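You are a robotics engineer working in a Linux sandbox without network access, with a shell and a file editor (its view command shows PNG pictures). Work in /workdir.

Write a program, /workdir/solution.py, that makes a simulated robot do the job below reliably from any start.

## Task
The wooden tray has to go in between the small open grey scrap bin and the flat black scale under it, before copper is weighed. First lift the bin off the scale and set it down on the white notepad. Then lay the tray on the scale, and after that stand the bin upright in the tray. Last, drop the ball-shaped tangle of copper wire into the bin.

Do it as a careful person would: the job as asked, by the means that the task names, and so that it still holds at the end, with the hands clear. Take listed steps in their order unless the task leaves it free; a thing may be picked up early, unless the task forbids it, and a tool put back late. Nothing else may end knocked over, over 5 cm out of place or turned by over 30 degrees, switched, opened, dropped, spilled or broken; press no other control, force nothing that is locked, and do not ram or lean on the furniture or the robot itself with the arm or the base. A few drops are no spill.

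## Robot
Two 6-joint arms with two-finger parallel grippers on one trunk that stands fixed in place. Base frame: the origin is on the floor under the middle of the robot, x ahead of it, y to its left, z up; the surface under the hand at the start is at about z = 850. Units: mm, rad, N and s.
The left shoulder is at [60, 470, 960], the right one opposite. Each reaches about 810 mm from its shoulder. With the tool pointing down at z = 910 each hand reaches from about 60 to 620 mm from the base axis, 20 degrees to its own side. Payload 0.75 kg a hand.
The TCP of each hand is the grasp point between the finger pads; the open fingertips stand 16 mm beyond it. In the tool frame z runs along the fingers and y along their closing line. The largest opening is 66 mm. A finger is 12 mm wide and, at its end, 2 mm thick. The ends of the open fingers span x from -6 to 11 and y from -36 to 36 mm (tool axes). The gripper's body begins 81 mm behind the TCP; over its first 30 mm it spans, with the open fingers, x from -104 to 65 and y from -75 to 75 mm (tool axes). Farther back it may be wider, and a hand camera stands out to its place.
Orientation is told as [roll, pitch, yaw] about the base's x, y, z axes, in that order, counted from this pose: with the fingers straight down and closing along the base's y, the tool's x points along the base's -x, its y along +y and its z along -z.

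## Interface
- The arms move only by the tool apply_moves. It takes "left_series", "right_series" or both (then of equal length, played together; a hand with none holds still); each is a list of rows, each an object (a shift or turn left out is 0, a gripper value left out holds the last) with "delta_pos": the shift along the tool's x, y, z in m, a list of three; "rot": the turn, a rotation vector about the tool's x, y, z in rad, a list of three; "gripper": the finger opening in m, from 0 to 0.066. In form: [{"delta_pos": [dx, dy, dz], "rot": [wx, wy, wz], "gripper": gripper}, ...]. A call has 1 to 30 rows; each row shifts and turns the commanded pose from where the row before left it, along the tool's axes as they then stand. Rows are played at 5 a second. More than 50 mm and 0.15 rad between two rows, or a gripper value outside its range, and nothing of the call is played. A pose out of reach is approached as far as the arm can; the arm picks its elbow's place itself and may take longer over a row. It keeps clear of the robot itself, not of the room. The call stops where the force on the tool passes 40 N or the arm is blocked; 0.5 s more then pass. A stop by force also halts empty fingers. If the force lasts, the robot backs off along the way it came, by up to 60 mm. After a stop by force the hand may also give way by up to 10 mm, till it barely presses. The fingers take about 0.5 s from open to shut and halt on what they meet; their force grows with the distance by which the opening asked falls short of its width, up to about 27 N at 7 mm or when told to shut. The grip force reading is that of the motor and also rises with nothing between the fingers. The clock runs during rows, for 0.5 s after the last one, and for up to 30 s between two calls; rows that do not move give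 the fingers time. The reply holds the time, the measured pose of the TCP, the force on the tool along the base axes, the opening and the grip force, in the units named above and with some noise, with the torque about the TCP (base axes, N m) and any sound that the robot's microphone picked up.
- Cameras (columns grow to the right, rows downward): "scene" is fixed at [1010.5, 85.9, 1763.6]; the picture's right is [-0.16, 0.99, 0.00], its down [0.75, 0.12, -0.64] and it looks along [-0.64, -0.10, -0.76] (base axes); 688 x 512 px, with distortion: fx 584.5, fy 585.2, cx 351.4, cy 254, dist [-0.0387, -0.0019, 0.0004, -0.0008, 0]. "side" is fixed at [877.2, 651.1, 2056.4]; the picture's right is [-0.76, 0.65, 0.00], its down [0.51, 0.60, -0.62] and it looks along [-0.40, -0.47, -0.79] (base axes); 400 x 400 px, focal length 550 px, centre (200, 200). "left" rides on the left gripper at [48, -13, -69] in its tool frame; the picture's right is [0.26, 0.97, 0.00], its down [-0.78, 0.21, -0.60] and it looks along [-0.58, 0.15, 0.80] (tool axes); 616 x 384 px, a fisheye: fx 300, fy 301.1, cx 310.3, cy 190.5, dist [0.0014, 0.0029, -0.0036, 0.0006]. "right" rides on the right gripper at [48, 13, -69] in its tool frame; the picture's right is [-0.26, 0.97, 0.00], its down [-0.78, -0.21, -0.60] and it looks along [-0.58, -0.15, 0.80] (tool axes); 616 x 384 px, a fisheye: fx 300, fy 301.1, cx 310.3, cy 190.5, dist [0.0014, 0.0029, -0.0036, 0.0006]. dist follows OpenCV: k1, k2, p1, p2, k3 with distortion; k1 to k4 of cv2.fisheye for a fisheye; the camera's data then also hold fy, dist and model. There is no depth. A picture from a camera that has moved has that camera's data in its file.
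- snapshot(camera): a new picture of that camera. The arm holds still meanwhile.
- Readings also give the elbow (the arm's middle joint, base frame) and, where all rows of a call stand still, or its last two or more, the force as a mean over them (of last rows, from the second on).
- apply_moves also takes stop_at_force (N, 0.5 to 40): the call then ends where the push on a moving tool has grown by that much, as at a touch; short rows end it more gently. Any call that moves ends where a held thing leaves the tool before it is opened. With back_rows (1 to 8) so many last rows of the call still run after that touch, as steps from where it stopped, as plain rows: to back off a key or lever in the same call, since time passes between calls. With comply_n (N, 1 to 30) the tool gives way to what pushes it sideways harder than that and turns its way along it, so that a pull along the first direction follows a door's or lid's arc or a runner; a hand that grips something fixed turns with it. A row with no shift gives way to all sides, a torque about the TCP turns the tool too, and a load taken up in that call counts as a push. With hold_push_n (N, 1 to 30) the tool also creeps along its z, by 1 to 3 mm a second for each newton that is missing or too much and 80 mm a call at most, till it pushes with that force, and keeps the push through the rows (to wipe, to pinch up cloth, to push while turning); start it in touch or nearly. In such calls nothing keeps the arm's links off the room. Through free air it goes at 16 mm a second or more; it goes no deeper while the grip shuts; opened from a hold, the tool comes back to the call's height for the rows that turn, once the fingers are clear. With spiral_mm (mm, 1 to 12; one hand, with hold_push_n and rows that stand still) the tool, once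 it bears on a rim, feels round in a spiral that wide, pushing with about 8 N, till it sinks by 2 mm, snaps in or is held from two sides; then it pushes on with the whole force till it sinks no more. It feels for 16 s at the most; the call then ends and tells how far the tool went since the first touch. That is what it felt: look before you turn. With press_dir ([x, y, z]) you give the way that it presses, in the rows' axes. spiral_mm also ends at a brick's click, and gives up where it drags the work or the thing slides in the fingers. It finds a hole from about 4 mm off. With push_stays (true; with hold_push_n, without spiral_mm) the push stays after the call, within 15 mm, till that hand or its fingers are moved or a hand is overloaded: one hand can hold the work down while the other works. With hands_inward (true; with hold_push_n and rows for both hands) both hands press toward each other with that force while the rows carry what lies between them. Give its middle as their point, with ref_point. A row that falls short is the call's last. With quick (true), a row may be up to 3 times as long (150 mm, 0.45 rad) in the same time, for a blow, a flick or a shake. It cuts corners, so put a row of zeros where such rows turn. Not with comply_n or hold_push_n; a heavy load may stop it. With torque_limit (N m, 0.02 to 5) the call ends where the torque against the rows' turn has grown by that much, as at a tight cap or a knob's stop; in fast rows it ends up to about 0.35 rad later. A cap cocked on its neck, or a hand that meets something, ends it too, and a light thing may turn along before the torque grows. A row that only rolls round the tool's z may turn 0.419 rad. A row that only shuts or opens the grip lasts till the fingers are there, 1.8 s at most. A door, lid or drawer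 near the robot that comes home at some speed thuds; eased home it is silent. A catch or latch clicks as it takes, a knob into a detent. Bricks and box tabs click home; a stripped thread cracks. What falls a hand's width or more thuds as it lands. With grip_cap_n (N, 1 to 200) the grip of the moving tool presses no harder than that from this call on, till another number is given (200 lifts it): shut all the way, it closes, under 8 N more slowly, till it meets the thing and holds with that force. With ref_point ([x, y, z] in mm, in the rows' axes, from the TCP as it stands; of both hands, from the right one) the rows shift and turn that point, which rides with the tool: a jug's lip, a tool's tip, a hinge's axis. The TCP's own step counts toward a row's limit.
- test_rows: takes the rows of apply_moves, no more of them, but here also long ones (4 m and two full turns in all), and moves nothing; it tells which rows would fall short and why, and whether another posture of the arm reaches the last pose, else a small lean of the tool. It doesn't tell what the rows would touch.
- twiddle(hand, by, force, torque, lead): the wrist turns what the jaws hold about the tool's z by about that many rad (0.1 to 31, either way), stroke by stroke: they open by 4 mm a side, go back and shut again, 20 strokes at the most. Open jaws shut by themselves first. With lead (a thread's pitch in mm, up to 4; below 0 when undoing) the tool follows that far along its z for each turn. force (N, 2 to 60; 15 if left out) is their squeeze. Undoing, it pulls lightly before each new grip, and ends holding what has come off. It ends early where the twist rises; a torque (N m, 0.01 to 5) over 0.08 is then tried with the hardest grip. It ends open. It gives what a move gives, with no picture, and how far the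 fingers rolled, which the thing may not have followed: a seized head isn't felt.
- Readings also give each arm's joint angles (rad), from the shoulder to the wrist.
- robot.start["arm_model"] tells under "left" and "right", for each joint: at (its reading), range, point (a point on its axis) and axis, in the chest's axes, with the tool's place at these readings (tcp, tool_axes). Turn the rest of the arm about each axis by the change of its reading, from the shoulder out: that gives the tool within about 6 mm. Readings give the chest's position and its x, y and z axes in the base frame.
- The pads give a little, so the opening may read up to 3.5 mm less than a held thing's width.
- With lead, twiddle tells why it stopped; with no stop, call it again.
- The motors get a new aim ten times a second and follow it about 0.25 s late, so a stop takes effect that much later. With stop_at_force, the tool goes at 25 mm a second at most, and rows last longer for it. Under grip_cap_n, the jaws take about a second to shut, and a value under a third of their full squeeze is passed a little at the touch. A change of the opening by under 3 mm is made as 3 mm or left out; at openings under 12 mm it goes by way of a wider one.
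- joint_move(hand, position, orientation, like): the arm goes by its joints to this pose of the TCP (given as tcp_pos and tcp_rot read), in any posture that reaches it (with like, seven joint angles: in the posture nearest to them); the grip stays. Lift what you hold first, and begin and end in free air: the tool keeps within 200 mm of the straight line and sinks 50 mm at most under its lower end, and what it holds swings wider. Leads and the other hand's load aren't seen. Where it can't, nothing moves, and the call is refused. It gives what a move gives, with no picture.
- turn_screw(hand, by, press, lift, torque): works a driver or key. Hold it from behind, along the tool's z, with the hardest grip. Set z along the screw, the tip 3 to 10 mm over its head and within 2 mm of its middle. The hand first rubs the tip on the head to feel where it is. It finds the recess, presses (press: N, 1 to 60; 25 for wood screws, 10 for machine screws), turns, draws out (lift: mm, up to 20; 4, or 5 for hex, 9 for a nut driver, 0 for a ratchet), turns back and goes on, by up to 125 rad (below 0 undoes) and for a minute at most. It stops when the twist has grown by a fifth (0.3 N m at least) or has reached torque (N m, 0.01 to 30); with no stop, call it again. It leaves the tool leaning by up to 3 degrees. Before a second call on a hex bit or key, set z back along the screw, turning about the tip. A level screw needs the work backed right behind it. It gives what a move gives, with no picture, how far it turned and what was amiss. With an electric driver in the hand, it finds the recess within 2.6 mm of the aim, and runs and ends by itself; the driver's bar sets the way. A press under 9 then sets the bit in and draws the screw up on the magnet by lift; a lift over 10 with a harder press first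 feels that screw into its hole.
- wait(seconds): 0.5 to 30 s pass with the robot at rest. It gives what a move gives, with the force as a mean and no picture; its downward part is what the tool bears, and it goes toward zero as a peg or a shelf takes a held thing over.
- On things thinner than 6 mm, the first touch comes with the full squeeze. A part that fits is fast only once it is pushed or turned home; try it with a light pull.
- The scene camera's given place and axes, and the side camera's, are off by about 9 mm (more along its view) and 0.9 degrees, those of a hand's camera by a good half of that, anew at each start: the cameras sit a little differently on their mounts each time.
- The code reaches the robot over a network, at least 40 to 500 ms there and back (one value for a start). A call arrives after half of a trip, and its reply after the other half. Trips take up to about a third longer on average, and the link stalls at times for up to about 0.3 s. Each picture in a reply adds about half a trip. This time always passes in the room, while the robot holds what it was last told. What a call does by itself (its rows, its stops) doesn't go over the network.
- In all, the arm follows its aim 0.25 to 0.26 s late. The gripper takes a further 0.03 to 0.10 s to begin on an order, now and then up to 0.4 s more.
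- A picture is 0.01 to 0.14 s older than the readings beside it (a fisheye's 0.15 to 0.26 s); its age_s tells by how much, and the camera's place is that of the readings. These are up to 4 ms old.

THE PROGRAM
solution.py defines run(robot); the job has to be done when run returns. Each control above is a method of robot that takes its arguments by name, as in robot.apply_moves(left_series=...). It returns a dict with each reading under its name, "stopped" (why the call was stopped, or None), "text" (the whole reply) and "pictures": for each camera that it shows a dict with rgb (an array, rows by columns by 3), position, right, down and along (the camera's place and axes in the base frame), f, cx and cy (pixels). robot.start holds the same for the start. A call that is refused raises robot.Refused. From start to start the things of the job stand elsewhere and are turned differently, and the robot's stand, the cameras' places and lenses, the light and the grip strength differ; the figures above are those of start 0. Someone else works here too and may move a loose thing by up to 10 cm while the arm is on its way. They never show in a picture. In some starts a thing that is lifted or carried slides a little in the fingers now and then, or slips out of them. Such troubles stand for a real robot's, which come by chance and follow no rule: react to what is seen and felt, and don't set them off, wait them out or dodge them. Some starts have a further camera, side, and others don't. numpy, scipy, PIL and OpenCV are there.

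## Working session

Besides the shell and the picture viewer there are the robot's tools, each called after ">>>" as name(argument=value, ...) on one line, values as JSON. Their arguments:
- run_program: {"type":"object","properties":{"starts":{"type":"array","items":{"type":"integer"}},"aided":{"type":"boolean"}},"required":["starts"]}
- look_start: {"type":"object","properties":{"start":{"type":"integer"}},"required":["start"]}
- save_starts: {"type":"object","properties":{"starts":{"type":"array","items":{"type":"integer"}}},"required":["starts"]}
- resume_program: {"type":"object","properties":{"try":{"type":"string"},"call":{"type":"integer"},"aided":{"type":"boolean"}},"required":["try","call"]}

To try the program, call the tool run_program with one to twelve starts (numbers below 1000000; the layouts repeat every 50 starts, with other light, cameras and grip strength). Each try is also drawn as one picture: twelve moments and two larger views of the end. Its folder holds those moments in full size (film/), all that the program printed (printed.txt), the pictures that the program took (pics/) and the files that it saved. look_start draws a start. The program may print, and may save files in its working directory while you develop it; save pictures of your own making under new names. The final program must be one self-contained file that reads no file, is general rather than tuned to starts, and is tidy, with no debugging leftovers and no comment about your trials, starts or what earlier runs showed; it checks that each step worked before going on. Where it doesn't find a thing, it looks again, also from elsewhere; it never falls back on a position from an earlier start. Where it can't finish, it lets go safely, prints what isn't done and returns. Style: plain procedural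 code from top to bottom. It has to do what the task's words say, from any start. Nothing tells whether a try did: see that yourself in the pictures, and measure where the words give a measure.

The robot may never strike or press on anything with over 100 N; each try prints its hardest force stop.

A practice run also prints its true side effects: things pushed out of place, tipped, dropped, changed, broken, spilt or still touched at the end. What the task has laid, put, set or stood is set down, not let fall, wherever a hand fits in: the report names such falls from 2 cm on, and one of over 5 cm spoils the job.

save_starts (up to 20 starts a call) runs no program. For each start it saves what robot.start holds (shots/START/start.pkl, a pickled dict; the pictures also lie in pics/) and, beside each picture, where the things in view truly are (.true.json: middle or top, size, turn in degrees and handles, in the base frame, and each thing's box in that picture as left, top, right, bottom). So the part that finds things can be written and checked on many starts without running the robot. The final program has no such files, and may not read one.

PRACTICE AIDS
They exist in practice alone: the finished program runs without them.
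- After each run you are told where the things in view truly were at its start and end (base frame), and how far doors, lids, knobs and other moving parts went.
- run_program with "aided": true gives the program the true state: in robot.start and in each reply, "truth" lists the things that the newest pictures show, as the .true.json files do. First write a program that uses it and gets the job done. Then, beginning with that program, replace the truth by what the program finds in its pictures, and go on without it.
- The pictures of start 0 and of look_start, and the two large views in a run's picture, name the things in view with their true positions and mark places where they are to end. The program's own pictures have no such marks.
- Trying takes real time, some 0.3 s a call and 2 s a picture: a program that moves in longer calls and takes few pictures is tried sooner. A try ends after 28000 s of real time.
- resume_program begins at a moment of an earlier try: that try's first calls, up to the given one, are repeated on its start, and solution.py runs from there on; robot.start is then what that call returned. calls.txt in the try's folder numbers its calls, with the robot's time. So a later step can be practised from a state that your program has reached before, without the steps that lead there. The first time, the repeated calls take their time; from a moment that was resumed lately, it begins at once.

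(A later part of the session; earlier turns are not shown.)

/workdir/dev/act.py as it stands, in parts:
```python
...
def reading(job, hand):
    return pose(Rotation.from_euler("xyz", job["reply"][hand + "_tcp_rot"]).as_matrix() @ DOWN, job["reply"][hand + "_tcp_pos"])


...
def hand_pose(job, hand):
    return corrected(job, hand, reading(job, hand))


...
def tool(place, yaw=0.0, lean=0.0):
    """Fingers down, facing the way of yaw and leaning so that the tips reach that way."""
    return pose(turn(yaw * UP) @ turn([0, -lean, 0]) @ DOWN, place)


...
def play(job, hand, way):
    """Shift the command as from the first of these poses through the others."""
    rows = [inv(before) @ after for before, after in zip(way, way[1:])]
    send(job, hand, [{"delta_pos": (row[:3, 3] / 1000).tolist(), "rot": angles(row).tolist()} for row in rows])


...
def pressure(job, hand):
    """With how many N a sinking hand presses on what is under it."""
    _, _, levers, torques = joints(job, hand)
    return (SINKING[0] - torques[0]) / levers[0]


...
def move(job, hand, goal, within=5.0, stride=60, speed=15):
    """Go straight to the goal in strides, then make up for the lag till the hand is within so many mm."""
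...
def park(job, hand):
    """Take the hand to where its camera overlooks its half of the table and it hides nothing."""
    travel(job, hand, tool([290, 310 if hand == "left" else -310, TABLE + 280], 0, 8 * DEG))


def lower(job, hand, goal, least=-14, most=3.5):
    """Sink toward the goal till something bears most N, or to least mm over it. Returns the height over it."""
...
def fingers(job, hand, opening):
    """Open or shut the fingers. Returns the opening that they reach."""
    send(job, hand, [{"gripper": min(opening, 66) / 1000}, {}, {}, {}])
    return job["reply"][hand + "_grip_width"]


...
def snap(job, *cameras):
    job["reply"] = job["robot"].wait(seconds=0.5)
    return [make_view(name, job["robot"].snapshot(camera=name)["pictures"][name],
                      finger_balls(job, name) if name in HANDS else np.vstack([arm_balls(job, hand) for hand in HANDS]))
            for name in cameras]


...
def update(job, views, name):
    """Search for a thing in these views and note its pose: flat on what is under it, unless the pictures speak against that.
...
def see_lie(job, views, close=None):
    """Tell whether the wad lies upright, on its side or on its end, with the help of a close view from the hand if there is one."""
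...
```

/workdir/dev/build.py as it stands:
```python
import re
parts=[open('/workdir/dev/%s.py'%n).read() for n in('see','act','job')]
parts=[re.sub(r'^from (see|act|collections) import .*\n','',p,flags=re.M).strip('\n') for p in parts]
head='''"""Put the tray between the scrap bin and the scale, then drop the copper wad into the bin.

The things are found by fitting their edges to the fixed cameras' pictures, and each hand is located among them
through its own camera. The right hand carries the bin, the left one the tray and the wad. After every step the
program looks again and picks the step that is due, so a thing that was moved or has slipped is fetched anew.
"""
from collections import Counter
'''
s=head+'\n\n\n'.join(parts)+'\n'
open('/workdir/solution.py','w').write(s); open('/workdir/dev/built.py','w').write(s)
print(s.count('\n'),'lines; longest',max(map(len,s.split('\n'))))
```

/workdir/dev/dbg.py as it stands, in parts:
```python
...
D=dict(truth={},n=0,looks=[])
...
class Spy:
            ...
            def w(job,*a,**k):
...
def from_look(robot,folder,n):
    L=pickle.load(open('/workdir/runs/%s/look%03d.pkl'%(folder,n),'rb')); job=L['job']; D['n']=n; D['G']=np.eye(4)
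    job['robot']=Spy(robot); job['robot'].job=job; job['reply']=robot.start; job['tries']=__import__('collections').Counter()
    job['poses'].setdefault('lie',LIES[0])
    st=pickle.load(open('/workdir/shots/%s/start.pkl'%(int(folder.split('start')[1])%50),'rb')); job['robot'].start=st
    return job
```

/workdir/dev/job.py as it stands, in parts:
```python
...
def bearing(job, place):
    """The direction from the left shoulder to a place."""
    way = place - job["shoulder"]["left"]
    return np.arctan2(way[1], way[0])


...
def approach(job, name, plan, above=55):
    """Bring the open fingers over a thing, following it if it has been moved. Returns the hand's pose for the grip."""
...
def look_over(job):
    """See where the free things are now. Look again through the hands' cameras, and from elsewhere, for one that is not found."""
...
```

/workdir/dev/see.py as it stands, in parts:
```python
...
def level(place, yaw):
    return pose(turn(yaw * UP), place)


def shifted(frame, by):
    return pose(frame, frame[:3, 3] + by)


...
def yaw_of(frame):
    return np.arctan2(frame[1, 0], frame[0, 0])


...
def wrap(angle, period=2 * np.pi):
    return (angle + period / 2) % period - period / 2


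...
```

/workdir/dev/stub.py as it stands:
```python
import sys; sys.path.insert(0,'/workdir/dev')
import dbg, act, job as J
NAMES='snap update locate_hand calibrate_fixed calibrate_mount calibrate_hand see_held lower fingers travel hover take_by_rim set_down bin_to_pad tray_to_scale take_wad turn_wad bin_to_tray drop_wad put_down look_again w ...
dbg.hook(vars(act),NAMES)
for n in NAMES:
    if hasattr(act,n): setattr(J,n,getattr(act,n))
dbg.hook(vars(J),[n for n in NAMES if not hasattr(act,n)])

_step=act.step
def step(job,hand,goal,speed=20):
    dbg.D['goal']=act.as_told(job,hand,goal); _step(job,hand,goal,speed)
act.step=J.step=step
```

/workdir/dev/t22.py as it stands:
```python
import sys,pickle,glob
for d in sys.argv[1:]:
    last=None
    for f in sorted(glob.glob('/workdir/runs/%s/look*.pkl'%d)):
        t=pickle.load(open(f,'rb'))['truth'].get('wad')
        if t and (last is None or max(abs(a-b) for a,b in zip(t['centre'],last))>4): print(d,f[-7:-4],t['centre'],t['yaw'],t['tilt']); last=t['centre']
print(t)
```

>>> run_program(starts=[63,68,61,52], aided=true)

```text
start 63: the program ran to its end; ended at 492 s after 380 calls; force stops 0; side effects: none; picture: runs/035_start63/film.png
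truly, at the start (base frame, mm): parts bin middle [460.0, -10.0, 931.0], turned 90.0 degrees; notepad middle [381.0, -249.0, 854.0], turned -172.0 degrees; wooden tray middle [400.0, 323.0, 865.0], turned 98.0 degrees; kitchen scale pan top [458.0, -10.0, 868.0], turned -90.0 degrees; wooden tray top [400.0, 323.0, 858.0], turned 98.0 degrees; tangled copper wad middle [628.0, 108.0, 886.0], turned 5.0 degrees; parts bin top [460.0, -10.0, 873.0], turned 90.0 degrees; kitchen scale middle [440.0, -10.0, 859.0], turned -90.0 degrees; steel rule middle [624.0, -514.0, 851.0], turned 122.0 degrees
truly, at the end (base frame, mm): parts bin middle [466.0, -13.0, 938.0], turned 180.0 degrees; notepad middle [381.0, -249.0, 854.0], turned -172.0 degrees; wooden tray middle [468.0, -10.0, 883.0], turned 90.0 degrees; kitchen scale pan top [458.0, -10.0, 868.0], turned -90.0 degrees; wooden tray top [468.0, -10.0, 876.0], turned 90.0 degrees; tangled copper wad middle [718.0, 37.0, 889.0], turned 51.0 degrees; parts bin top [466.0, -13.0, 880.0], turned 180.0 degrees; kitchen scale tare button middle [354.0, -65.0, 869.0], slid to -0.0 (shut 0.0, open 2.0); varnish tin lid middle [600.0, -260.0, 857.0], turned 90.0 degrees; copper wire hank middle [622.0, 290.0, 858.0], turned 42.0 degrees; kitchen scale middle [440.0, -10.0, 859.0], turned -90.0 degrees; green scrap carton middle [674.0, 354.0, 915.0], turned 51.0 degrees
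truly, parts that move: kitchen scale tare button slides from 0 (shut) to 2 (open) mm: -0 at the start, -0 to -0 on the way, -0 at the end; small red pliers handle turns from 0 (shut) to 32 (open) degrees: 0 at the start, 0 to 0 on the way, 0 at the end
Trouble: injected
Trouble: the left hand does not get to its place
Trouble: the left arm stopped in row 5 (left hand): the arm was blocked; the commanded pose is now the measured one
Trouble: the left hand does not get to its place
Trouble: the left hand does not get to its place
Trouble: the left hand does not get to its place
Trouble: the left hand does not get to its place
Trouble: the left hand does not get to its place
Not done: drop the copper wad into the bin

start 68: the program ran to its end; ended at 635 s after 455 calls; force stops 4, the hardest at 46 N; side effects: none; picture: runs/035_start68/film.png
truly, at the start (base frame, mm): parts bin middle [510.0, 40.0, 931.0], turned 90.0 degrees; notepad middle [452.0, -251.0, 854.0], turned 163.0 degrees; wooden tray middle [421.0, 397.0, 865.0], turned -74.0 degrees; kitchen scale pan top [508.0, 40.0, 868.0], turned -90.0 degrees; wooden tray top [421.0, 397.0, 858.0], turned -74.0 degrees; tangled copper wad middle [670.0, 170.0, 886.0], turned 90.0 degrees; parts bin top [510.0, 40.0, 873.0], turned 90.0 degrees; kitchen scale middle [490.0, 40.0, 859.0], turned -90.0 degrees
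truly, at the end (base frame, mm): parts bin middle [518.0, 15.0, 938.0], turned -180.0 degrees; notepad middle [452.0, -251.0, 854.0], turned 163.0 degrees; wooden tray middle [519.0, 17.0, 883.0], turned -90.0 degrees; kitchen scale pan top [508.0, 40.0, 868.0], turned -90.0 degrees; wooden tray top [519.0, 17.0, 876.0], turned -90.0 degrees; tangled copper wad middle [394.0, 413.0, 880.0], turned 17.0 degrees; parts bin top [518.0, 15.0, 880.0], turned -180.0 degrees; kitchen scale tare button middle [404.0, -15.0, 869.0], slid to -0.0 (shut 0.0, open 2.0); kitchen scale middle [490.0, 40.0, 859.0], turned -90.0 degrees
truly, parts that move: kitchen scale tare button slides from 0 (shut) to 2 (open) mm: -0 at the start, -0 to -0 on the way, -0 at the end; small red pliers handle turns from 0 (shut) to 32 (open) degrees: 0 at the start, 0 to 0 on the way, 0 at the end
Trouble: injected
Trouble: the fingers do not get down round the wad
Trouble: the left arm stopped in row 5 (left hand): the force on the tool passed its limit at 46 N (the readings are from after the stop); the commanded pose is now the measured one
Trouble: the left arm stopped in row 5 (left hand): the force on the tool passed its limit at 46 N (the readings are from after the stop); the commanded pose is now the measured one
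Trouble: the left arm stopped in row 5 (left hand): the force on the tool passed its limit at 46 N (the readings are from after the stop); the commanded pose is now the measured one
Trouble: the left arm stopped in row 5 (left hand): the force on the tool passed its limit at 46 N (the readings are from after the stop); the commanded pose is now the measured one
Trouble: the fingers do not get down round the wad
Trouble: the fingers do not get down round the wad
Trouble: the fingers do not get down round the wad
Trouble: the fingers do not get down round the wad
Not done: drop the copper wad into the bin

start 61: the program ran to its end; ended at 568 s after 421 calls; force stops 0; side effects: none; picture: runs/035_start61/film.png
truly, at the start (base frame, mm): parts bin middle [460.0, -60.0, 931.0], turned 90.0 degrees; notepad middle [367.0, -311.0, 854.0], turned 79.0 degrees; wooden tray middle [370.0, 203.0, 865.0], turned 15.0 degrees; kitchen scale pan top [458.0, -60.0, 868.0], turned -90.0 degrees; wooden tray top [370.0, 203.0, 858.0], turned 15.0 degrees; tangled copper wad middle [603.0, 87.0, 886.0], turned 77.0 degrees; parts bin top [460.0, -60.0, 873.0], turned 90.0 degrees; kitchen scale middle [440.0, -60.0, 859.0], turned -90.0 degrees
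truly, at the end (base frame, mm): parts bin middle [466.0, -73.0, 938.0], turned -179.0 degrees; notepad middle [367.0, -311.0, 854.0], turned 79.0 degrees; wooden tray middle [467.0, -72.0, 883.0], turned -89.0 degrees; kitchen scale pan top [458.0, -60.0, 868.0], turned -90.0 degrees; wooden tray top [467.0, -72.0, 876.0], turned -89.0 degrees; tangled copper wad middle [329.0, 157.0, 880.0], turned -43.0 degrees; parts bin top [466.0, -73.0, 880.0], turned -179.0 degrees; kitchen scale tare button middle [354.0, -115.0, 869.0], slid to -0.0 (shut 0.0, open 2.0); kitchen scale middle [440.0, -60.0, 859.0], turned -90.0 degrees; varnish tin lid middle [600.0, -310.0, 857.0], turned 90.0 degrees; copper wire hank middle [622.0, 240.0, 858.0], turned 42.0 degrees; green scrap carton middle [674.0, 304.0, 915.0], turned 51.0 degrees
truly, parts that move: kitchen scale tare button slides from 0 (shut) to 2 (open) mm: -0 at the start, -0 to -0 on the way, -0 at the end; small red pliers handle turns from 0 (shut) to 32 (open) degrees: 0 at the start, 0 to 0 on the way, 0 at the end; varnish brush bristles turns from -40 (shut) to 40 (open) degrees: 0.1 at the start, 0.1 to 0.1 on the way, 0.1 at the end
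Trouble: injected
Trouble: injected
Trouble: the fingers do not get down round the wad
Trouble: the fingers do not get down round the wad
Trouble: the fingers do not get down round the wad
Trouble: the fingers do not get down round the wad
Trouble: the fingers do not get down round the wad
Trouble: the fingers do not get down round the wad
Not done: drop the copper wad into the bin

start 52: the program ran to its end; ended at 755 s after 502 calls; force stops 5, the hardest at 40 N; side effects: none; picture: runs/035_start52/film.png
truly, at the start (base frame, mm): parts bin middle [460.0, 40.0, 931.0], turned 90.0 degrees; notepad middle [393.0, -191.0, 854.0], turned -96.0 degrees; wooden tray middle [367.0, 326.0, 865.0], turned 99.0 degrees; kitchen scale pan top [458.0, 40.0, 868.0], turned -90.0 degrees; wooden tray top [367.0, 326.0, 858.0], turned 99.0 degrees; tangled copper wad middle [618.0, 195.0, 886.0], turned 109.0 degrees; parts bin top [460.0, 40.0, 873.0], turned 90.0 degrees; kitchen scale middle [440.0, 40.0, 859.0], turned -90.0 degrees; steel rule middle [624.0, -464.0, 851.0], turned 122.0 degrees
truly, at the end (base frame, mm): parts bin middle [466.0, 36.0, 938.0], turned 180.0 degrees; notepad middle [393.0, -191.0, 854.0], turned -96.0 degrees; wooden tray middle [466.0, 39.0, 883.0], turned 90.0 degrees; kitchen scale pan top [458.0, 40.0, 868.0], turned -90.0 degrees; wooden tray top [466.0, 39.0, 876.0], turned 90.0 degrees; tangled copper wad middle [654.0, 153.0, 880.0], turned 169.0 degrees; parts bin top [466.0, 36.0, 880.0], turned 180.0 degrees; kitchen scale tare button middle [354.0, -15.0, 869.0], slid to -0.0 (shut 0.0, open 2.0); kitchen scale middle [440.0, 40.0, 859.0], turned -90.0 degrees; varnish tin lid middle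 [600.0, -210.0, 857.0], turned 90.0 degrees; copper wire hank middle [624.0, 340.0, 858.0], turned 43.0 degrees; green scrap carton middle [677.0, 406.0, 915.0], turned 53.0 degrees
truly, parts that move: kitchen scale tare button slides from 0 (shut) to 2 (open) mm: -0 at the start, -0 to -0 on the way, -0 at the end; small red pliers handle turns from 0 (shut) to 32 (open) degrees: 0 at the start, 0 to 0 on the way, 0 at the end
Trouble: injected
Trouble: the right arm stopped in row 4 (right hand): the held thing left the tool; the commanded pose is now the measured one
Trouble: the left arm stopped in row 3 (left hand): the held thing left the tool; the commanded pose is now the measured one
Trouble: injected
Trouble: the left arm stopped in row 5 (left hand): the force on the tool passed its limit at 40 N (the readings are from after the stop); the commanded pose is now the measured one
Trouble: the fingers do not get down round the wad
Trouble: the left arm stopped in row 5 (left hand): the force on the tool passed its limit at 40 N (the readings are from after the stop); the commanded pose is now the measured one
Trouble: the fingers do not get down round the wad
Trouble: the left arm stopped in row 2 (left hand): the force on the tool passed its limit at 40 N (the readings are from after the stop); the commanded pose is now the measured one
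Trouble: the left arm stopped in row 5 (left hand): the force on the tool passed its limit at 40 N (the readings are from after the stop); the commanded pose is now the measured one
Trouble: the left arm stopped in row 5 (left hand): the force on the tool passed its limit at 40 N (the readings are from after the stop); the commanded pose is now the measured one
Trouble: the fingers do not get down round the wad
Not done: drop the copper wad into the bin
```

```bash
cd /workdir; python3 dev/sumlog.py runs/035_* | cut -d'|' -f1 | cut -c1-420; python3 dev/t22.py 035_start63 035_start68 035_start61 035_start52 | cut -c10-60 | head -40;  grep -B9 -m1 'left hand): the held thing left' runs/035_start52/dbg.txt | cut -c1-150
```

```text
035_start52 btp tts take *INJECT wad [384. 259. 874.]#185 !#186 btt !#205 btt take drop *INJECT wad [ 387.  266. 1013.]#307 !#308 take !#320 take *green scrap carton [3. 2. 0.]#341 !#352 take !#371 take !#401 take !#426 take !#445 take !#464 take !#494 
035_start61 btp tts take *INJECT wad [599.  89. 896.]#181 !#182 take btt drop *INJECT wad [ 457.  176. 1015.]#286 !#287 take !#305 take !#327 take !#349 take !#371 take !#393 take !#415 
035_start63 btp turn tts take *INJECT wad [580. 163. 919.]#212 !#213 take !#231 take !#273 take !#294 btt take !#376 
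035_start68 btp tts take btt drop *INJECT wad [ 485.  344. 1015.]#242 !#243 take !#261 take !#283 take !#305 take !#335 take !#357 take !#379 take !#402 take !#425 take !#448 
63 007 [628.0, 108.0, 886.0] 5.0 0
63 104 [630.0, 115.0, 886.0] 53.0 0
63 223 [718.0, 37.0, 889.0] 51.0 180
68 006 [670.0, 170.0, 886.0] 90.0 0
68 180 [501.0, 334.0, 909.0] 89.0 5
68 215 [499.0, 334.0, 904.0] 89.0 5
68 248 [377.0, 418.0, 880.0] 29.0 90
68 366 [384.0, 415.0, 880.0] 27.0 90
68 412 [389.0, 414.0, 880.0] 23.0 90
61 007 [603.0, 87.0, 886.0] 77.0 0
61 192 [595.0, 103.0, 886.0] 68.0 0
61 223 [468.0, 169.0, 909.0] 56.0 4
61 243 [467.0, 170.0, 904.0] 56.0 5
61 292 [318.0, 166.0, 880.0] -41.0 90
61 358 [324.0, 161.0, 880.0] -43.0 90
52 007 [618.0, 195.0, 886.0] 109.0 0
52 189 [374.0, 271.0, 886.0] 68.0 0
52 306 [376.0, 271.0, 952.0] 62.0 10
52 312 [669.0, 153.0, 880.0] -12.0 90
52 363 [656.0, 156.0, 880.0] 168.0 90
'tangled copper wad', 'centre': [656.0, 154.0, 880.
```

```bash
cd /workdir; grep -n 'left the tool' runs/035_start52/dbg.txt | cut -c1-60; grep -B3 -A12 'INJECT wad' runs/035_start52/dbg.txt | cut -c1-150 | sed -n 1,16p; grep -n -B8 -A3 'left the tool' runs/035_start52/dbg.txt | cut -c1-160 | tail -30
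```

```text
273:! bin_to_tray Trouble('the right arm stopped in row 4 (r
  #183 t243.8 l n5 [375.8 274.4 967.4] [ -4.7 -32.  -27.6] cmd [-33.6  10.4  -0.2] miss [-0.6 -0.6  1.9] p-14.7 g59.6/19 F[ 13 -10  -3]
  #184 t245.3 l n4 [374.1 275.2 945.3] [ -4.7 -31.6 -27.8] cmd [ -0.2   0.1 -33.3] miss [-2.   1.1 -1.5] p-0.1 g59.6/19 F[ 0 -1  7]
  #185 t246.6 l n3 [378.3 274.9 925.5] [ -4.6 -31.9 -27.6] cmd [  3.   -0.5 -19.2] miss [ 1.2  0.2 -0.6] p-0.5 g59.6/19 F[ 1 -2  7]
* moved INJECT wad [384. 259. 874.]
  #186 t249.1 l n7 [378.7 275.  925.5] [ -4.8 -32.  -27.3] cmd [0. 0. 0.] miss [0.4 0.1 0. ] p-0.4 g56.1/20 F[-4  0  4]
! take_wad Trouble('injected')
> travel right [ 290. -310. 1130.]
  snap 189 scene side
< update True  | bin [ 387.8 -198.1  920.8] y0.1 t0.0 (e [1.  0.3 0.9] 1 T0)
< update True  | tray [466.1  36.4 883. ] y89.5 t0.0 (e [0.4 0.5 0.1] -0 T0)
> bin_to_tray
> take_by_rim bin .
> fingers right 44
  #190 t256.8 r n4 [ 295.3 -310.7 1128.3] [-0.4 -7.4 -4.4] cmd [0. 0. 0.] miss [0.  0.  0.1] p-5.9 g44.0/0 F[-3 -4 -6]
< fingers 44.0
> travel right [ 337.7 -126.2 1029.1] 975.0
265-  #201 t272.9 r n5 [ 340.1 -121.6  988.4] [  2.7 -34.6  -4.4] cmd [ -1.3  -1.6 -12. ] miss [0.4 0.6 1.2] p1.0 g44.0/0 F[3 2 8]
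266-  #202 t274.4 r n4 [ 337.8 -121.6  981.3] [  2.9 -34.1  -4. ] cmd [-0.5 -0.4 -8.5] miss [-1.8  0.4  1.4] p0.8 g44.0/0 F[0 3 7]
267-  #203 t275.7 r n3 [ 338.7 -121.5  977.5] [  2.9 -34.   -4. ] cmd [ 1.7 -0.4 -4. ] miss [-0.8  0.5  0.2] p0.2 g44.0/0 F[0 4 7]
268-< lower 1.6718041933456789
269-> fingers right 0
270-  #204 t277.6 r n4 [ 339.2 -121.6  976. ] [  2.7 -34.1  -4. ] cmd [0. 0. 0.] miss [ 0.5 -0.1 -1.5] p2.3 g2.9/20 F[-2  0  7]
271-< fingers 2.9
272-  #205 t279.8 r n4 [ 339.5 -122.6 1012.1] [  4.2 -34.5  -4.7] cmd [ 0.5  1.6 54.6] miss [ 0.6 -1.1  7.4] p-4.6 g0.0/15 F[ 0 -2 -2]
273:! bin_to_tray Trouble('the right arm stopped in row 4 (right hand): the held thing left the tool; the commanded pose is now the measured one')
274-> fingers right 34
275-  #206 t282.0 r n4 [ 339.5 -122.7 1012.1] [  4.1 -34.5  -4.7] cmd [0. 0. 0.] miss [ 0.  -0.1  0. ] p-3.3 g34.1/0 F[1 0 1]
276-< fingers 34.1
```

```bash
cd /workdir; sed -n 277,283p runs/035_start52/dbg.txt | cut -c1-140; ls runs/035_start61/look29*; cat > solution.py <<'E'
import sys; sys.path.insert(0,'/workdir/dev')
from stub import *
from job import *
def tr(job):
    v=snap(job,'scene'); t=dbg.D['truth']['wad']; print(t['centre'],t['yaw'],t['tilt'],hand_pose(job,'left')[:3,3].round(),round(pressure(job,'left'))); return v
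def run(robot):
    job=dbg.from_look(robot,'035_start68',248); P=job['poses']; look_over(job); job['tumbled']=True
    views=snap(job,'scene','side'); see_lie(job,views); update(job,views,'wad')
    for sign,ahead,mode in ((-1,8,0),(1,14,0),(-1,8,1),(1,14,1)):
        if P['lie'] is not LIES[1]: break
        c=P['wad'][:3,3]; b=bearing(job,c); w=level(c,b+wrap(yaw_of(P['wad'])-b,np.pi)); d=sign*w[:3,1]
        fingers(job,'left',66); g=approach(job,'wad',lambda:tool(P['wad'][:3,3]+61*UP+ahead*d,yaw_of(w),10*DEG)@level([-3,0,-16],0),30); fingers(job,'left',24)
        move(job,'left',shifted(g,14*UP),2); print('roll',sign,ahead,mode,lower(job,'left',g,-8)); tr(job)
        for k in range(4):
            now=reading(job,'left')
            if mode==0: play(job,'left',[now]+[shifted(now,d*s-((5 if k==0 else 0)+s*(0,0,.5,.7)[k])*UP) for s in np.linspace(0,17,4)])
            else: job['reply']=job['robot'].apply_moves(left_series=[{'delta_pos':(now[:3,:3].T@d*0.003).tolist()}]*6,hold_push_n=4,press_dir=(now[:3,:3].T@-UP).tolist())
            tr(job)
        move(job,'left',shifted(hand_pose(job,'left'),60*UP)); park(job,'left'); views=snap(job,'scene','side'); see_lie(job,views); update(job,views,'wad'); print(P['lie'][2,3],P['wad'][:3,3])
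E
```

```text
  #207 t283.3 r n3 [ 332.3 -123.  1035.7] [  4.4 -34.7  -4.9] cmd [-8.3 -0.3 36.1] miss [ 1.1  0.  -0.6] p-10.1 g34.1/0 F[ 3  3 -4]
  #208 t285.1 r n3 [ 322.4 -123.9 1063.1] [  4.5 -34.6  -5.1] cmd [-9.  -0.1 25.8] miss [-0.7 -0.4  2.5] p-10.5 g34.1/0 F[ 0 -3 -9]
  #209 t286.4 r n3 [ 315.4 -124.8 1081.4] [  4.  -34.6  -4.7] cmd [-7.4 -0.1 21.8] miss [ 0.4 -0.8 -3.5] p-12.3 g34.1/0 F[  0  -1 -10]
> travel right [ 290. -310. 1130.]
  #210 t288.6 r n5 [ 302.8 -213.6 1110.7] [  3.7 -21.9  -3.9] cmd [-12.6 -93.4  20.8] miss [-1.1  2.   3.9] p-14.1 g34.1/0 F[ 8 13  7]
  #211 t290.9 r n5 [ 294.5 -309.8 1130.2] [ 1.  -8.7 -4.5] cmd [ -9.1 -94.4  20.7] miss [ 0.8 -1.8 -1.2] p-15.4 g34.1/0 F[ 1  4 -5]
  snap 214 scene side
runs/035_start61/look292.pkl
```

>>> resume_program(try="035_start68", call=248, aided=true)

```text
start 68: the program crashed; ended at 361 s after 34 calls; force stops 1, the hardest at 40 N; side effects: copper wad is still touched; picture: runs/036_start68/film.png
truly, at the start (base frame, mm): parts bin middle [510.0, 40.0, 931.0], turned 90.0 degrees; notepad middle [452.0, -251.0, 854.0], turned 163.0 degrees; wooden tray middle [421.0, 397.0, 865.0], turned -74.0 degrees; kitchen scale pan top [508.0, 40.0, 868.0], turned -90.0 degrees; wooden tray top [421.0, 397.0, 858.0], turned -74.0 degrees; tangled copper wad middle [670.0, 170.0, 886.0], turned 90.0 degrees; parts bin top [510.0, 40.0, 873.0], turned 90.0 degrees; kitchen scale middle [490.0, 40.0, 859.0], turned -90.0 degrees
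truly, at the end (base frame, mm): parts bin middle [518.0, 15.0, 938.0], turned -180.0 degrees; notepad middle [452.0, -251.0, 854.0], turned 163.0 degrees; wooden tray middle [519.0, 17.0, 883.0], turned -90.0 degrees; kitchen scale pan top [508.0, 40.0, 868.0], turned -90.0 degrees; wooden tray top [519.0, 17.0, 876.0], turned -90.0 degrees; tangled copper wad middle [418.0, 367.0, 880.0], turned 29.0 degrees; parts bin top [518.0, 15.0, 880.0], turned -180.0 degrees; copper wire hank middle [672.0, 340.0, 858.0], turned 42.0 degrees; green scrap carton middle [724.0, 404.0, 915.0], turned 51.0 degrees; copper wire hank middle [723.0, 384.0, 858.0], turned 51.0 degrees; kitchen scale middle [490.0, 40.0, 859.0], turned -90.0 degrees; copper wire hank middle [751.0, 447.0, 858.0], turned 60.0 degrees; kitchen scale tare button middle [404.0, -15.0, 869.0], slid to -0.0 (shut 0.0, open 2.0); small red pliers middle [830.0, 347.0, 855.0], turned -124.0 degrees; small red pliers handle middle [847.0, 344.0, 855.0], turned to 0.0 degrees (shut 0.0, open 32.0); copper wire hank middle [520.0, 780.0, 855.0], turned 69.0 degrees
truly, parts that move: small red pliers handle turns from 0 (shut) to 32 (open) degrees: 0 at the start, 0 to 0 on the way, 0 at the end; kitchen scale tare button slides from 0 (shut) to 2 (open) mm: -0 at the start, -0 to -0 on the way, -0 at the end
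roll -1 8 0 -0.8276627345394445
[377.0, 418.0, 880.0] 30.0 90 [373. 425. 926.] -5
[386.0, 407.0, 880.0] 30.0 90 [382. 413. 926.] 4
[395.0, 392.0, 880.0] 30.0 90 [391. 399. 926.] 7
[405.0, 380.0, 880.0] 31.0 90 [400. 386. 926.] 19
Traceback (most recent call last):
  File "solution.py", line 16, in run
    if mode==0: play(job,'left',[now]+[shifted(now,d*s-((5 if k==0 else 0)+s*(0,0,.5,.7)[k])*UP) for s in np.linspace(0,17,4)])
                ~~~~^^^^^^^^^^^^^^^^^^^^^^^^^^^^^^^^^^^^^^^^^^^^^^^^^^^^^^^^^^^^^^^^^^^^^^^^^^^^^^^^^^^^^^^^^^^^^^^^^^^^^^^^^^^
  File "/workdir/dev/act.py", line 110, in play
    send(job, hand, [{"delta_pos": (row[:3, 3] / 1000).tolist(), "rot": angles(row).tolist()} for row in rows])
    ~~~~^^^^^^^^^^^^^^^^^^^^^^^^^^^^^^^^^^^^^^^^^^^^^^^^^^^^^^^^^^^^^^^^^^^^^^^^^^^^^^^^^^^^^^^^^^^^^^^^^^^^^^^
  File "/workdir/dev/act.py", line 104, in send
    raise Trouble("the %s arm %s" % (hand, job["reply"]["stopped"]))
act.Trouble: the left arm stopped in row 4 (left hand): the force on the tool passed its limit at 40 N (the readings are from after the stop); the commanded pose is now the measured one
```

```bash
cd /workdir; ls dev; python3 dev/build.py; wc solution.py; cat solution.py | sed -n 1,420p
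```

```text
__pycache__
a.jpg
act.py
act_v1.py
act_v3.py
b.jpg
build.py
built.py
cache
cal.pkl
cams.pkl
carton.py
col.py
common.py
dbg.py
dims.py
dims2.py
fing.py
fing2.py
hand.pkl
hand.py
held.pkl
herr.pkl
inject.py
jf.py
jf2.py
jf3.py
jf4.py
job.py
job_v1.py
job_v2.py
job_v3.py
lay.py
m0.jpg
m1.jpg
m2.jpg
m3.jpg
main_stub.py
mono_stub.py
mot.py
mounts.pkl
mounts2.pkl
see.py
see_v3.py
show.py
stub.py
sumlog.py
t1.py
t10.py
t11.py
t12.py
t13.py
t14.py
t15.py
t16.py
t17.py
t18.py
t19.py
t2.py
t20.py
t21.py
t22.py
t23.py
t24.py
t25.py
t26.py
t27.py
t3.py
t4.py
t5.py
t6.py
t7.py
t8.py
t9.py
tst.py
tw.py
v1.py
vis0.py
wadx.py
wplan.py
1278 lines; longest 137
 1278  8110 60539 solution.py
"""Put the tray between the scrap bin and the scale, then drop the copper wad into the bin.

The things are found by fitting their edges to the fixed cameras' pictures, and each hand is located among them
through its own camera. The right hand carries the bin, the left one the tray and the wad. After every step the
program looks again and picks the step that is due, so a thing that was moved or has slipped is fetched anew.
"""
from collections import Counter
from itertools import product

import cv2
import numpy as np
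from numpy.linalg import inv, norm
from scipy.ndimage import gaussian_filter1d
from scipy.spatial.transform import Rotation

# Lengths are in mm and angles in rad. A pose is a 4 x 4 matrix in the base frame.
TABLE = 850.0
DEG = np.pi / 180
UP = np.array([0.0, 0.0, 1.0])
HANDS = ("left", "right")


# ---------------------------------------------------------------- geometry

def turn(vector):
    return Rotation.from_rotvec(vector).as_matrix()


def angles(matrix):
    return Rotation.from_matrix(matrix[:3, :3]).as_rotvec()


def pose(matrix, place):
    result = np.eye(4)
    result[:3, :3], result[:3, 3] = matrix[:3, :3], place
    return result


def level(place, yaw):
    return pose(turn(yaw * UP), place)


def shifted(frame, by):
    return pose(frame, frame[:3, 3] + by)


def twisted(frame, twist, pivot):
    """The frame turned about the pivot by twist[3:] and shifted by twist[:3]."""
    spin = turn(twist[3:])
    return pose(spin @ frame[:3, :3], spin @ (frame[:3, 3] - pivot) + pivot + twist[:3])


def placed(frame, points):
    return np.asarray(points, float) @ frame[:3, :3].T + frame[:3, 3]


def yaw_of(frame):
    return np.arctan2(frame[1, 0], frame[0, 0])


def tilt_of(frame):
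    return np.arccos(min(frame[2, 2], 1.0))


def wrap(angle, period=2 * np.pi):
    return (angle + period / 2) % period - period / 2


# ---------------------------------------------------------------- shapes
# Each thing's frame lies in the middle of its underside, with x along its length.

def corners(half_x, half_y, z):
    return np.array([[half_x, half_y, z], [-half_x, half_y, z], [-half_x, -half_y, z], [half_x, -half_y, z]], float)


def sides(ring, trim=4):
    return [(ring[i], ring[(i + 1) % 4], trim) for i in range(4)]


def walls(upper, lower):
    return [(upper[i], upper[(i + 1) % 4], lower[(i + 1) % 4], lower[i]) for i in range(4)]


def patch(half_x, half_y, z):
    return [[x, y, z] for x in np.linspace(-half_x, half_x, 5) for y in np.linspace(-half_y, half_y, 4)]


def shape(edges, faces=(), spots=(), step=12):
    """Points along the edges with their directions, the faces as triangles, and spots of plain colour."""
    points, ways = [], []
    for start, end, trim in edges:
        length = norm(np.subtract(end, start))
        way = np.subtract(end, start) / length
        count = max(1, round((length - 2 * trim) / step))
        for along in trim + (np.arange(count) + 0.5) * (length - 2 * trim) / count:
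            points.append(start + along * way)
            ways.append(way)
    quads = np.array(faces, float).reshape(-1, 4, 3)
    return {"points": np.array(points), "ways": np.array(ways), "spots": np.array(spots, float),
            "faces": np.concatenate([quads[:, [0, 1, 2]], quads[:, [0, 2, 3]]])}


def bin_shape():
    """An open box whose labelled end wall is cut down to a lip."""
    rim, foot = corners(117.1, 72, 125), corners(113.8, 71.2, 1.6)
    lip = np.array([[114, -62.9, 70], [114, 62.9, 70]])
    posts = np.array([[117.1, -62.9, 125], [117.1, 62.9, 125]])
    label = np.array([[118.2, -52.8, 36.4], [118.2, 52.8, 36.4], [118.2, 52.8, 61], [118.2, -52.8, 61]])
    edges = sides(rim, 8)[:3] + sides(foot, 8) + sides(label, 2) + [(rim[i], foot[i], 6) for i in range(4)]
    edges += [(lip[0], lip[1], 4), (lip[0], posts[0], 4), (lip[1], posts[1], 4)]
    faces = walls(rim, foot)[:3] + [foot, (foot[3], foot[0], lip[1], lip[0]),
                                    (foot[3], lip[0], posts[0], rim[3]), (foot[0], lip[1], posts[1], rim[0])]
    return shape(edges, faces, patch(90, 62, 5) + patch(90, 62, 110))


def tray_shape():
    rim, foot = corners(130, 100, 30), corners(130, 100, 0)
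    inner, floor = corners(119.8, 89.8, 30), corners(119.8, 89.8, 8.4)
    return shape(sides(rim) + sides(foot) + sides(inner) + sides(floor),
                 walls(rim, foot) + walls(rim, inner) + walls(inner, floor) + [floor], patch(120, 90, 20))


def pad_shape():
    top, binding = corners(105.4, 74.7, 6.8), ([83.9, -74.7, 6.8], [83.9, 74.7, 6.8], 4)
    return shape(sides(top) + [binding], [top], np.add(patch(85, 66, 6.8), [-11, 0, 0]))


def scale_shape():
    top = corners(109.3, 84, 12)
    return shape(sides(top, 20), [top], patch(100, 78, 12))


def finger_shape():
    edges = []
    for side in (1, -1):
        outer, tip, front, back, root = np.array([[15.9, 49.3, -20], [8.5, 33.9, 15.9], [8.5, 32.8, 15.9],
                                                  [-1.3, 32.7, 15.9], [-23, 38.7, -45]]) * [1, side, 1]
        edges += [(outer, tip, 2), (front, back, 2), (back, root, 4)]
    return shape(edges, step=3)


SHAPES = {"bin": bin_shape(), "tray": tray_shape(), "pad": pad_shape(), "scale": scale_shape(),
          "wad": shape([], [], patch(32, 18, 36)), "fingers": finger_shape()}
# Half length, half width and height.
SIZES = {"bin": (119, 75, 125), "tray": (130, 100, 30), "pad": (106, 75, 8), "scale": (110, 85, 18), "wad": (49, 31, 72)}
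WAD = np.array([49.6, 30.3, 36.7])  # half sizes of the rounded lump
WAD_ROUNDNESS = 1.56  # 2 would be an ellipsoid, 1 a box
# The lump's pose in the wad's level frame: upright, on its side and on its end.
LIES = [level(36.2 * UP, 0), pose(turn([np.pi / 2, 0, 0]), 30.3 * UP), pose(turn([0, np.pi / 2, 0]), 48.5 * UP)]
# Mean and spread of brightness, red over green and green over blue (logarithms, less the table's).
COLOURS = {"bin": ((-0.18, -0.06, -0.09), (0.25, 0.03, 0.035)), "tray": ((-0.25, 0.16, 0.2), (0.35, 0.045, 0.06)),
           "pad": ((0.52, -0.06, -0.08), (0.16, 0.07, 0.08)), "scale": ((-1.0, -0.04, -0.08), (0.35, 0.05, 0.06)),
           "wad": ((-0.6, 0.57, 0.39), (0.5, 0.2, 0.17))}


def box(name, margin=0):
    half_x, half_y, height = np.add(SIZES[name], margin)
    return np.vstack([corners(half_x, half_y, 0), corners(half_x, half_y, height)])


def wad_extreme(normals):
    """The points of the wad's skin (about its middle) that have these outward normals."""
    scaled = normals * WAD
    return WAD * np.sign(scaled) * (np.abs(scaled) / norm(scaled, WAD_ROUNDNESS, axis=-1, keepdims=True)) ** (WAD_ROUNDNESS - 1)


def wad_outline(eye, lie):
    """Points and directions of the wad's outline as seen from the eye, in the wad's frame."""
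    eye = placed(inv(lie), eye)
    toward = eye / norm(eye)
    first = np.cross(toward, [0.36, 0.48, 0.8])
    first /= norm(first)
    around = np.linspace(0, 2 * np.pi, 48, endpoint=False)[:, None]
    outward = np.cos(around) * first + np.sin(around) * np.cross(toward, first)
    normals = outward
    for _ in range(4):
        sine = np.minimum((wad_extreme(normals) * normals).sum(1, keepdims=True) / norm(eye), 0.95)
        normals = outward * np.sqrt(1 - sine ** 2) + toward * sine
    return placed(lie, wad_extreme(normals)), np.cross(toward, outward) @ lie[:3, :3].T


# ---------------------------------------------------------------- pictures

def project(view, camera, points):
    """Pixels of points in a picture taken from the given camera pose."""
    x, y, z = np.moveaxis((points - camera[:3, 3]) @ camera[:3, :3], -1, 0)
    k = view.get("dist", np.zeros(5))
    if view.get("model") == "fisheye":
        radius = np.hypot(x, y) + 1e-9
        angle = np.arctan2(radius, z)
        gain = angle * np.polyval([k[3], k[2], k[1], k[0], 1], angle ** 2) / radius
        u, v = x * gain, y * gain
    else:
        x, y = x / z, y / z
        square = x * x + y * y
        gain = 1 + square * (k[0] + square * (k[1] + square * k[4])) + 2 * k[2] * y + 2 * k[3] * x
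        u, v = x * gain + k[3] * square, y * gain + k[2] * square
    return np.stack([view["f"] * u + view["cx"], view.get("fy", view["f"]) * v + view["cy"]], -1)


def sample(image, pixels):
    flat = pixels.reshape(len(pixels), -1, 2).astype(np.float32)
    values = cv2.remap(image, flat, None, cv2.INTER_LINEAR, borderMode=cv2.BORDER_REPLICATE)
    return values.reshape(pixels.shape[:-1] + image.shape[2:])


def inside(view, pixels, margin=4):
    return ((pixels > margin) & (pixels < np.array(view["rgb"].shape[1::-1]) - 1 - margin)).all(-1)


def make_view(name, picture, balls):
    """A picture with its camera's told pose, the balls that stand for the robot in it and its edge layers."""
    axes = Rotation.from_matrix(np.column_stack([picture["right"], picture["down"], picture["along"]]))
    log = np.log(picture["rgb"].astype(np.float32) + 20)
    redness = log[..., 0] - log[..., 1]
    copper = cv2.morphologyEx(np.clip(redness, 0.15, 0.45), cv2.MORPH_CLOSE, np.ones((5, 5)))
    return dict(picture, name=name, told=pose(axes.as_matrix(), picture["position"]), balls=balls,
                log=log, copper=np.dstack([copper] * 3))


def hidden(eye, points, faces, balls):
    """Which points have a triangle or a ball (x, y, z, radius) between them and the eye."""
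    rays = points - eye
    length = norm(rays, axis=1, keepdims=True)
    rays = rays / length
    one, two, back = faces[:, 1] - faces[:, 0], faces[:, 2] - faces[:, 0], eye - faces[:, 0]
    normals = np.cross(one, two)
    slant = -rays @ normals.T + 1e-9
    depth = (back * normals).sum(1) / slant
    u, v = -rays @ np.cross(back, two).T / slant, -rays @ np.cross(one, back).T / slant
    behind_face = (u >= 0) & (v >= 0) & (u + v <= 1) & (depth > 0) & (depth < length - 2)
    depth = rays @ (balls[:, :3] - eye).T
    behind_ball = (norm(balls[:, :3] - eye, axis=1) ** 2 - depth ** 2 < balls[:, 3] ** 2) & (depth > 0) & (depth < length)
    return behind_face.any(1) | behind_ball.any(1)


def outline(view, poses, name):
    """The points of a thing's edges that the view shows, and the edges' directions there."""
    camera, frame = poses[view["name"]], poses[name]
    points, ways = SHAPES[name]["points"], SHAPES[name]["ways"]
    balls = view["balls"]
    if name == "wad":
        points, ways = wad_outline(placed(inv(frame), camera[:3, 3]), poses["lie"])
    elif "wad" in poses:
        balls = np.vstack([balls, np.append((poses["wad"] @ poses["lie"])[:3, 3], 42)])
    points, ways = placed(frame, points), ways @ frame[:3, :3].T
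    faces = np.concatenate([placed(poses[other], SHAPES[other]["faces"]) for other in poses if other in SHAPES])
    shown = inside(view, project(view, camera, points)) & ((points - camera[:3, 3]) @ camera[:3, 2] > 5)
    shown &= ~hidden(camera[:3, 3], points, faces, balls)
    return points[shown], ways[shown]


def measure(view, camera, layer, points, ways, reach):
    """Look across each edge for steps in the picture.

    Returns how a shift of each point moves it across its edge, and the offsets and strengths of the
    best steps. The unit is a pixel, or more where a pixel is finer than the shapes are known.
    """
    pixels = project(view, camera, points)
    slopes = np.stack([project(view, camera, points + axis) - pixels for axis in np.eye(3)], 1)
    along = np.einsum("ni,nij->nj", ways, slopes)
    size = norm(along, axis=1, keepdims=True)
    along = along / size
    across = along[:, ::-1] * [-1, 1]
    slopes = np.einsum("nij,nj->ni", slopes, across)
    unit = np.hypot(1, 0.5 * norm(slopes, axis=1, keepdims=True))
    offsets = np.arange(-reach - 1, reach + 1.1, 0.5)
    comb = (pixels[:, None, None] + offsets[:, None, None] * (across * unit)[:, None, None]
            + np.linspace(-1, 1, 5)[:, None] * (along * np.clip(5 * size, 1, 5))[:, None, None])
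    rise = norm(gaussian_filter1d(sample(view[layer], comb).mean(2), 1.0, axis=1, order=1), axis=2)
    before, here, after = rise[:, :-2], rise[:, 1:-1], rise[:, 2:]
    places = offsets[1:-1] + 0.25 * (before - after) / np.minimum(before - 2 * here + after, -1e-6)
    strength = np.where((here > before) & (here >= after), here ** 2 / (here ** 2 + 0.025 ** 2), 0)
    best = np.argsort(-here * (strength > 0), axis=1)[:, :3 + reach // 4]
    return slopes / unit, np.take_along_axis(places, best, 1), np.take_along_axis(strength, best, 1)


def fit(views, poses, names, free, reach=12, tries=60):
    """Adjust poses till the named things' edges lie on steps in the pictures.

    free gives a pivot and the six spreads (shift, turn) for each thing or camera that may move.
    Returns the new poses and, for each named thing, how well each of its visible points matches (0 to 1).
    """
    poses, first = dict(poses), dict(poses)
    spread = np.concatenate([np.maximum(spreads, 1e-6) for _, spreads in free.values()])
    state, chance = np.zeros(len(spread)), np.random.default_rng(0)
    searches = [(reach, tries, np.geomspace(reach / 3, end, 8)) for end in (2, 1)]
    for reach, tries, widths in searches + [(6, 1, (2, 1.5, 1)), (4, 1, (1, 1, 0.8))]:
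        rows, places, strengths, owners = [], [], [], []
        for view in views:
            for name in names:
                points, ways = outline(view, poses, name)
                if len(points) < 4:
                    continue
                slopes, place, strength = measure(view, poses[view["name"]], "copper" if name == "wad" else "log",
                                                  points, ways, reach)
                rows.append(np.hstack([np.hstack([slopes, np.cross(points - pivot, slopes)])
                                       * ((key == name) - (key == view["name"])) for key, (pivot, _) in free.items()]))
                places.append(place)
                strengths.append(strength)
                owners += [name] * len(points)
        if not rows:
            return first, dict.fromkeys(names, np.zeros(0))
        rows, strengths = np.vstack(rows) * spread, np.vstack(strengths)
        places = np.vstack(places) + (rows @ state)[:, None]
        products = (rows[:, :, None] * rows[:, None, :]).reshape(len(rows), -1)
        guesses = state + chance.normal(size=(tries, len(state))) * np.linspace(0, 1.3, tries)[:, None]
        for width in widths:
            pull = strengths * np.exp(-0.5 * ((places - (guesses @ rows.T)[..., None]) / width) ** 2)
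            match, target = pull.max(2), places[np.arange(len(rows)), pull.argmax(2)]
            normal = (match @ products).reshape(tries, len(state), -1) + np.eye(len(state)) * width ** 2
            guesses = np.linalg.solve(normal, ((match * target) @ rows)[..., None])[..., 0]
        best = np.argmax(match.sum(1) - 1.5 * (guesses ** 2).sum(1))
        state = guesses[best]
        for (key, (pivot, _)), twist in zip(free.items(), (state * spread).reshape(-1, 6)):
            poses[key] = twisted(first[key], twist, pivot)
    owners = np.array(owners)
    return poses, {name: match[best][owners == name] for name in names}


def spreads(xy, z, tilt, yaw):
    return np.array([xy, xy, z, tilt * DEG, tilt * DEG, yaw * DEG])


def tones(view, camera):
    """Brightness, red over green and green over blue of each pixel, with the table as the grey card."""
    values = np.log(cv2.GaussianBlur(view["rgb"].astype(np.float32), (0, 0), 1) + 20)
    values = values @ np.float32([[1 / 3, 1, 0], [1 / 3, -1, 1], [1 / 3, 0, -1]])
    pixels = project(view, camera, np.mgrid[330:720:10, -550:500:10, TABLE:TABLE + 1].reshape(3, -1).T)
    return values - np.median(sample(values, pixels[inside(view, pixels)]), axis=0)


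def likeness(view, camera, name):
    """How much each pixel has the thing's colour, from 0 to 1."""
    mean, spread = np.float32(COLOURS[name])
    return np.exp(-0.5 * (((tones(view, camera) - mean) / spread) ** 2).sum(2))


def clutter_map(view, poses):
    """How many pixels each pixel lies from anything coloured that is no thing of the job."""
    camera = poses[view["name"]]
    coloured = np.uint8(norm(tones(view, camera)[..., 1:], axis=2) > 0.13)
    for name in {"tray", "pad", "wad"} & set(poses):
        frame = poses[name] @ poses["lie"] @ inv(LIES[0]) if name == "wad" else poses[name]
        rim = cv2.convexHull(np.int32(project(view, camera, placed(frame, box(name, 6)))))
        cv2.fillConvexPoly(coloured, rim, 0)
    coloured = cv2.morphologyEx(coloured, cv2.MORPH_OPEN, np.ones((5, 5)))
    return cv2.distanceTransform(1 - coloured, cv2.DIST_L2, 3) - cv2.distanceTransform(coloured, cv2.DIST_L2, 3)


def candidates(view, poses, name, height, near, radius):
    """The likeliest upright poses of a thing at this height, by its colour and the run of its edges."""
    camera = poses[view["name"]]
    colour = likeness(view, camera, name)
    smooth = cv2.GaussianBlur(view["copper" if name == "wad" else "log"], (0, 0), 1.2)
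    dy, dx = np.gradient(smooth, axis=(0, 1))
    runs = np.dstack([(dx * dx - dy * dy).sum(2), 2 * (dx * dy).sum(2)]) / ((dx * dx + dy * dy).sum(2) + 0.002)[..., None]
    runs = 2 * cv2.GaussianBlur(runs, (0, 0), 2)
    grid = np.mgrid[-radius:radius:8, -radius:radius:8, height:height + 1].reshape(3, -1).T + [near[0], near[1], 0]
    grid = grid[(grid[:, 0] > 220) & (grid[:, 0] < 850)]
    spots = project(view, camera, grid[:, None] + SHAPES[name]["spots"] * [0.5, 0.5, 1])
    share = (sample(colour, spots) * inside(view, spots)).mean(1)
    grid = grid[np.argsort(-share)[:min(1200, 1 + (share > 0.12).sum())]]
    bare, found = dict(view, balls=np.zeros((0, 4))), []
    for yaw in np.arange(0, 360 if name in ("bin", "pad") else 180, 7.5) * DEG:
        frame = level(grid[0], yaw)
        points, ways = (part[::2] for part in outline(bare, {view["name"]: camera, "lie": poses["lie"], name: frame}, name))
        if not len(points):
            continue
        dx, dy = (project(view, camera, points + ways) - project(view, camera, points)).T
        wanted = np.stack([dy * dy - dx * dx, -2 * dx * dy], 1) / (dx * dx + dy * dy)[:, None]
        moves = (grid - grid[0])[:, None]
        score = (sample(runs, project(view, camera, points + moves)) * wanted).sum(2).mean(1)
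        score += sample(colour, project(view, camera, placed(frame, SHAPES[name]["spots"]) + moves)).mean(1)
        found.append((score.max(), level(grid[score.argmax()], yaw)))
    return [frame for _, frame in sorted(found, key=lambda entry: -entry[0])[:4]]


def evidence(match):
    """How much more the edges match than they would by chance."""
    return (match - 0.42).sum()


def clear_match(match):
    return evidence(match) > 0.1 * len(match) + 3


def find(views, poses, name, height, slack=0):
    """Search for a thing that stands at this height, give or take slack: near its last place first, then all over the table.

    Returns its pose, or None, and the evidence for it.
    """
    best, most, options, areas = None, 5, [], [((480, 0), 640)]
    if name in poses:
        options = [poses[name], level([*poses[name][:2, 3], height], yaw_of(poses[name]))]
        areas.insert(0, (poses[name][:2, 3], 200))
    for area in areas:
        enough = False
        for frame in options + [frame for view in views for frame in candidates(view, poses, name, height, *area)]:
            free = {name: (frame[:3, 3], spreads(8, slack, slack / 3, 4))}
            fitted, match = fit(views, dict(poses, **{name: frame}), [name], free, 12 + slack // 2, 20 + 10 * slack)
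            if evidence(match[name]) > most:
                best, most, enough = fitted[name], evidence(match[name]) + 1, match[name].mean() > 0.65
        if enough:
            break
    return best, most


class Trouble(Exception):
    """A step did not work; the text says what was noticed."""


# ---------------------------------------------------------------- arms
# The job is a dict: the robot and its last reply, and for each hand
# how the hand lies off its readings (error) and how its camera sits (mount); then the poses of the
# things and fixed cameras, and the hand's pose in the frame of each thing that is held (grips).

DOWN = np.diag([-1.0, 1.0, -1.0])
WRIST = np.array([0.0, 0.0, -200.0])  # in the tool's frame
SOFTNESS = np.array([0.0073, 0.0042])  # of shoulder and elbow, rad per N m
```

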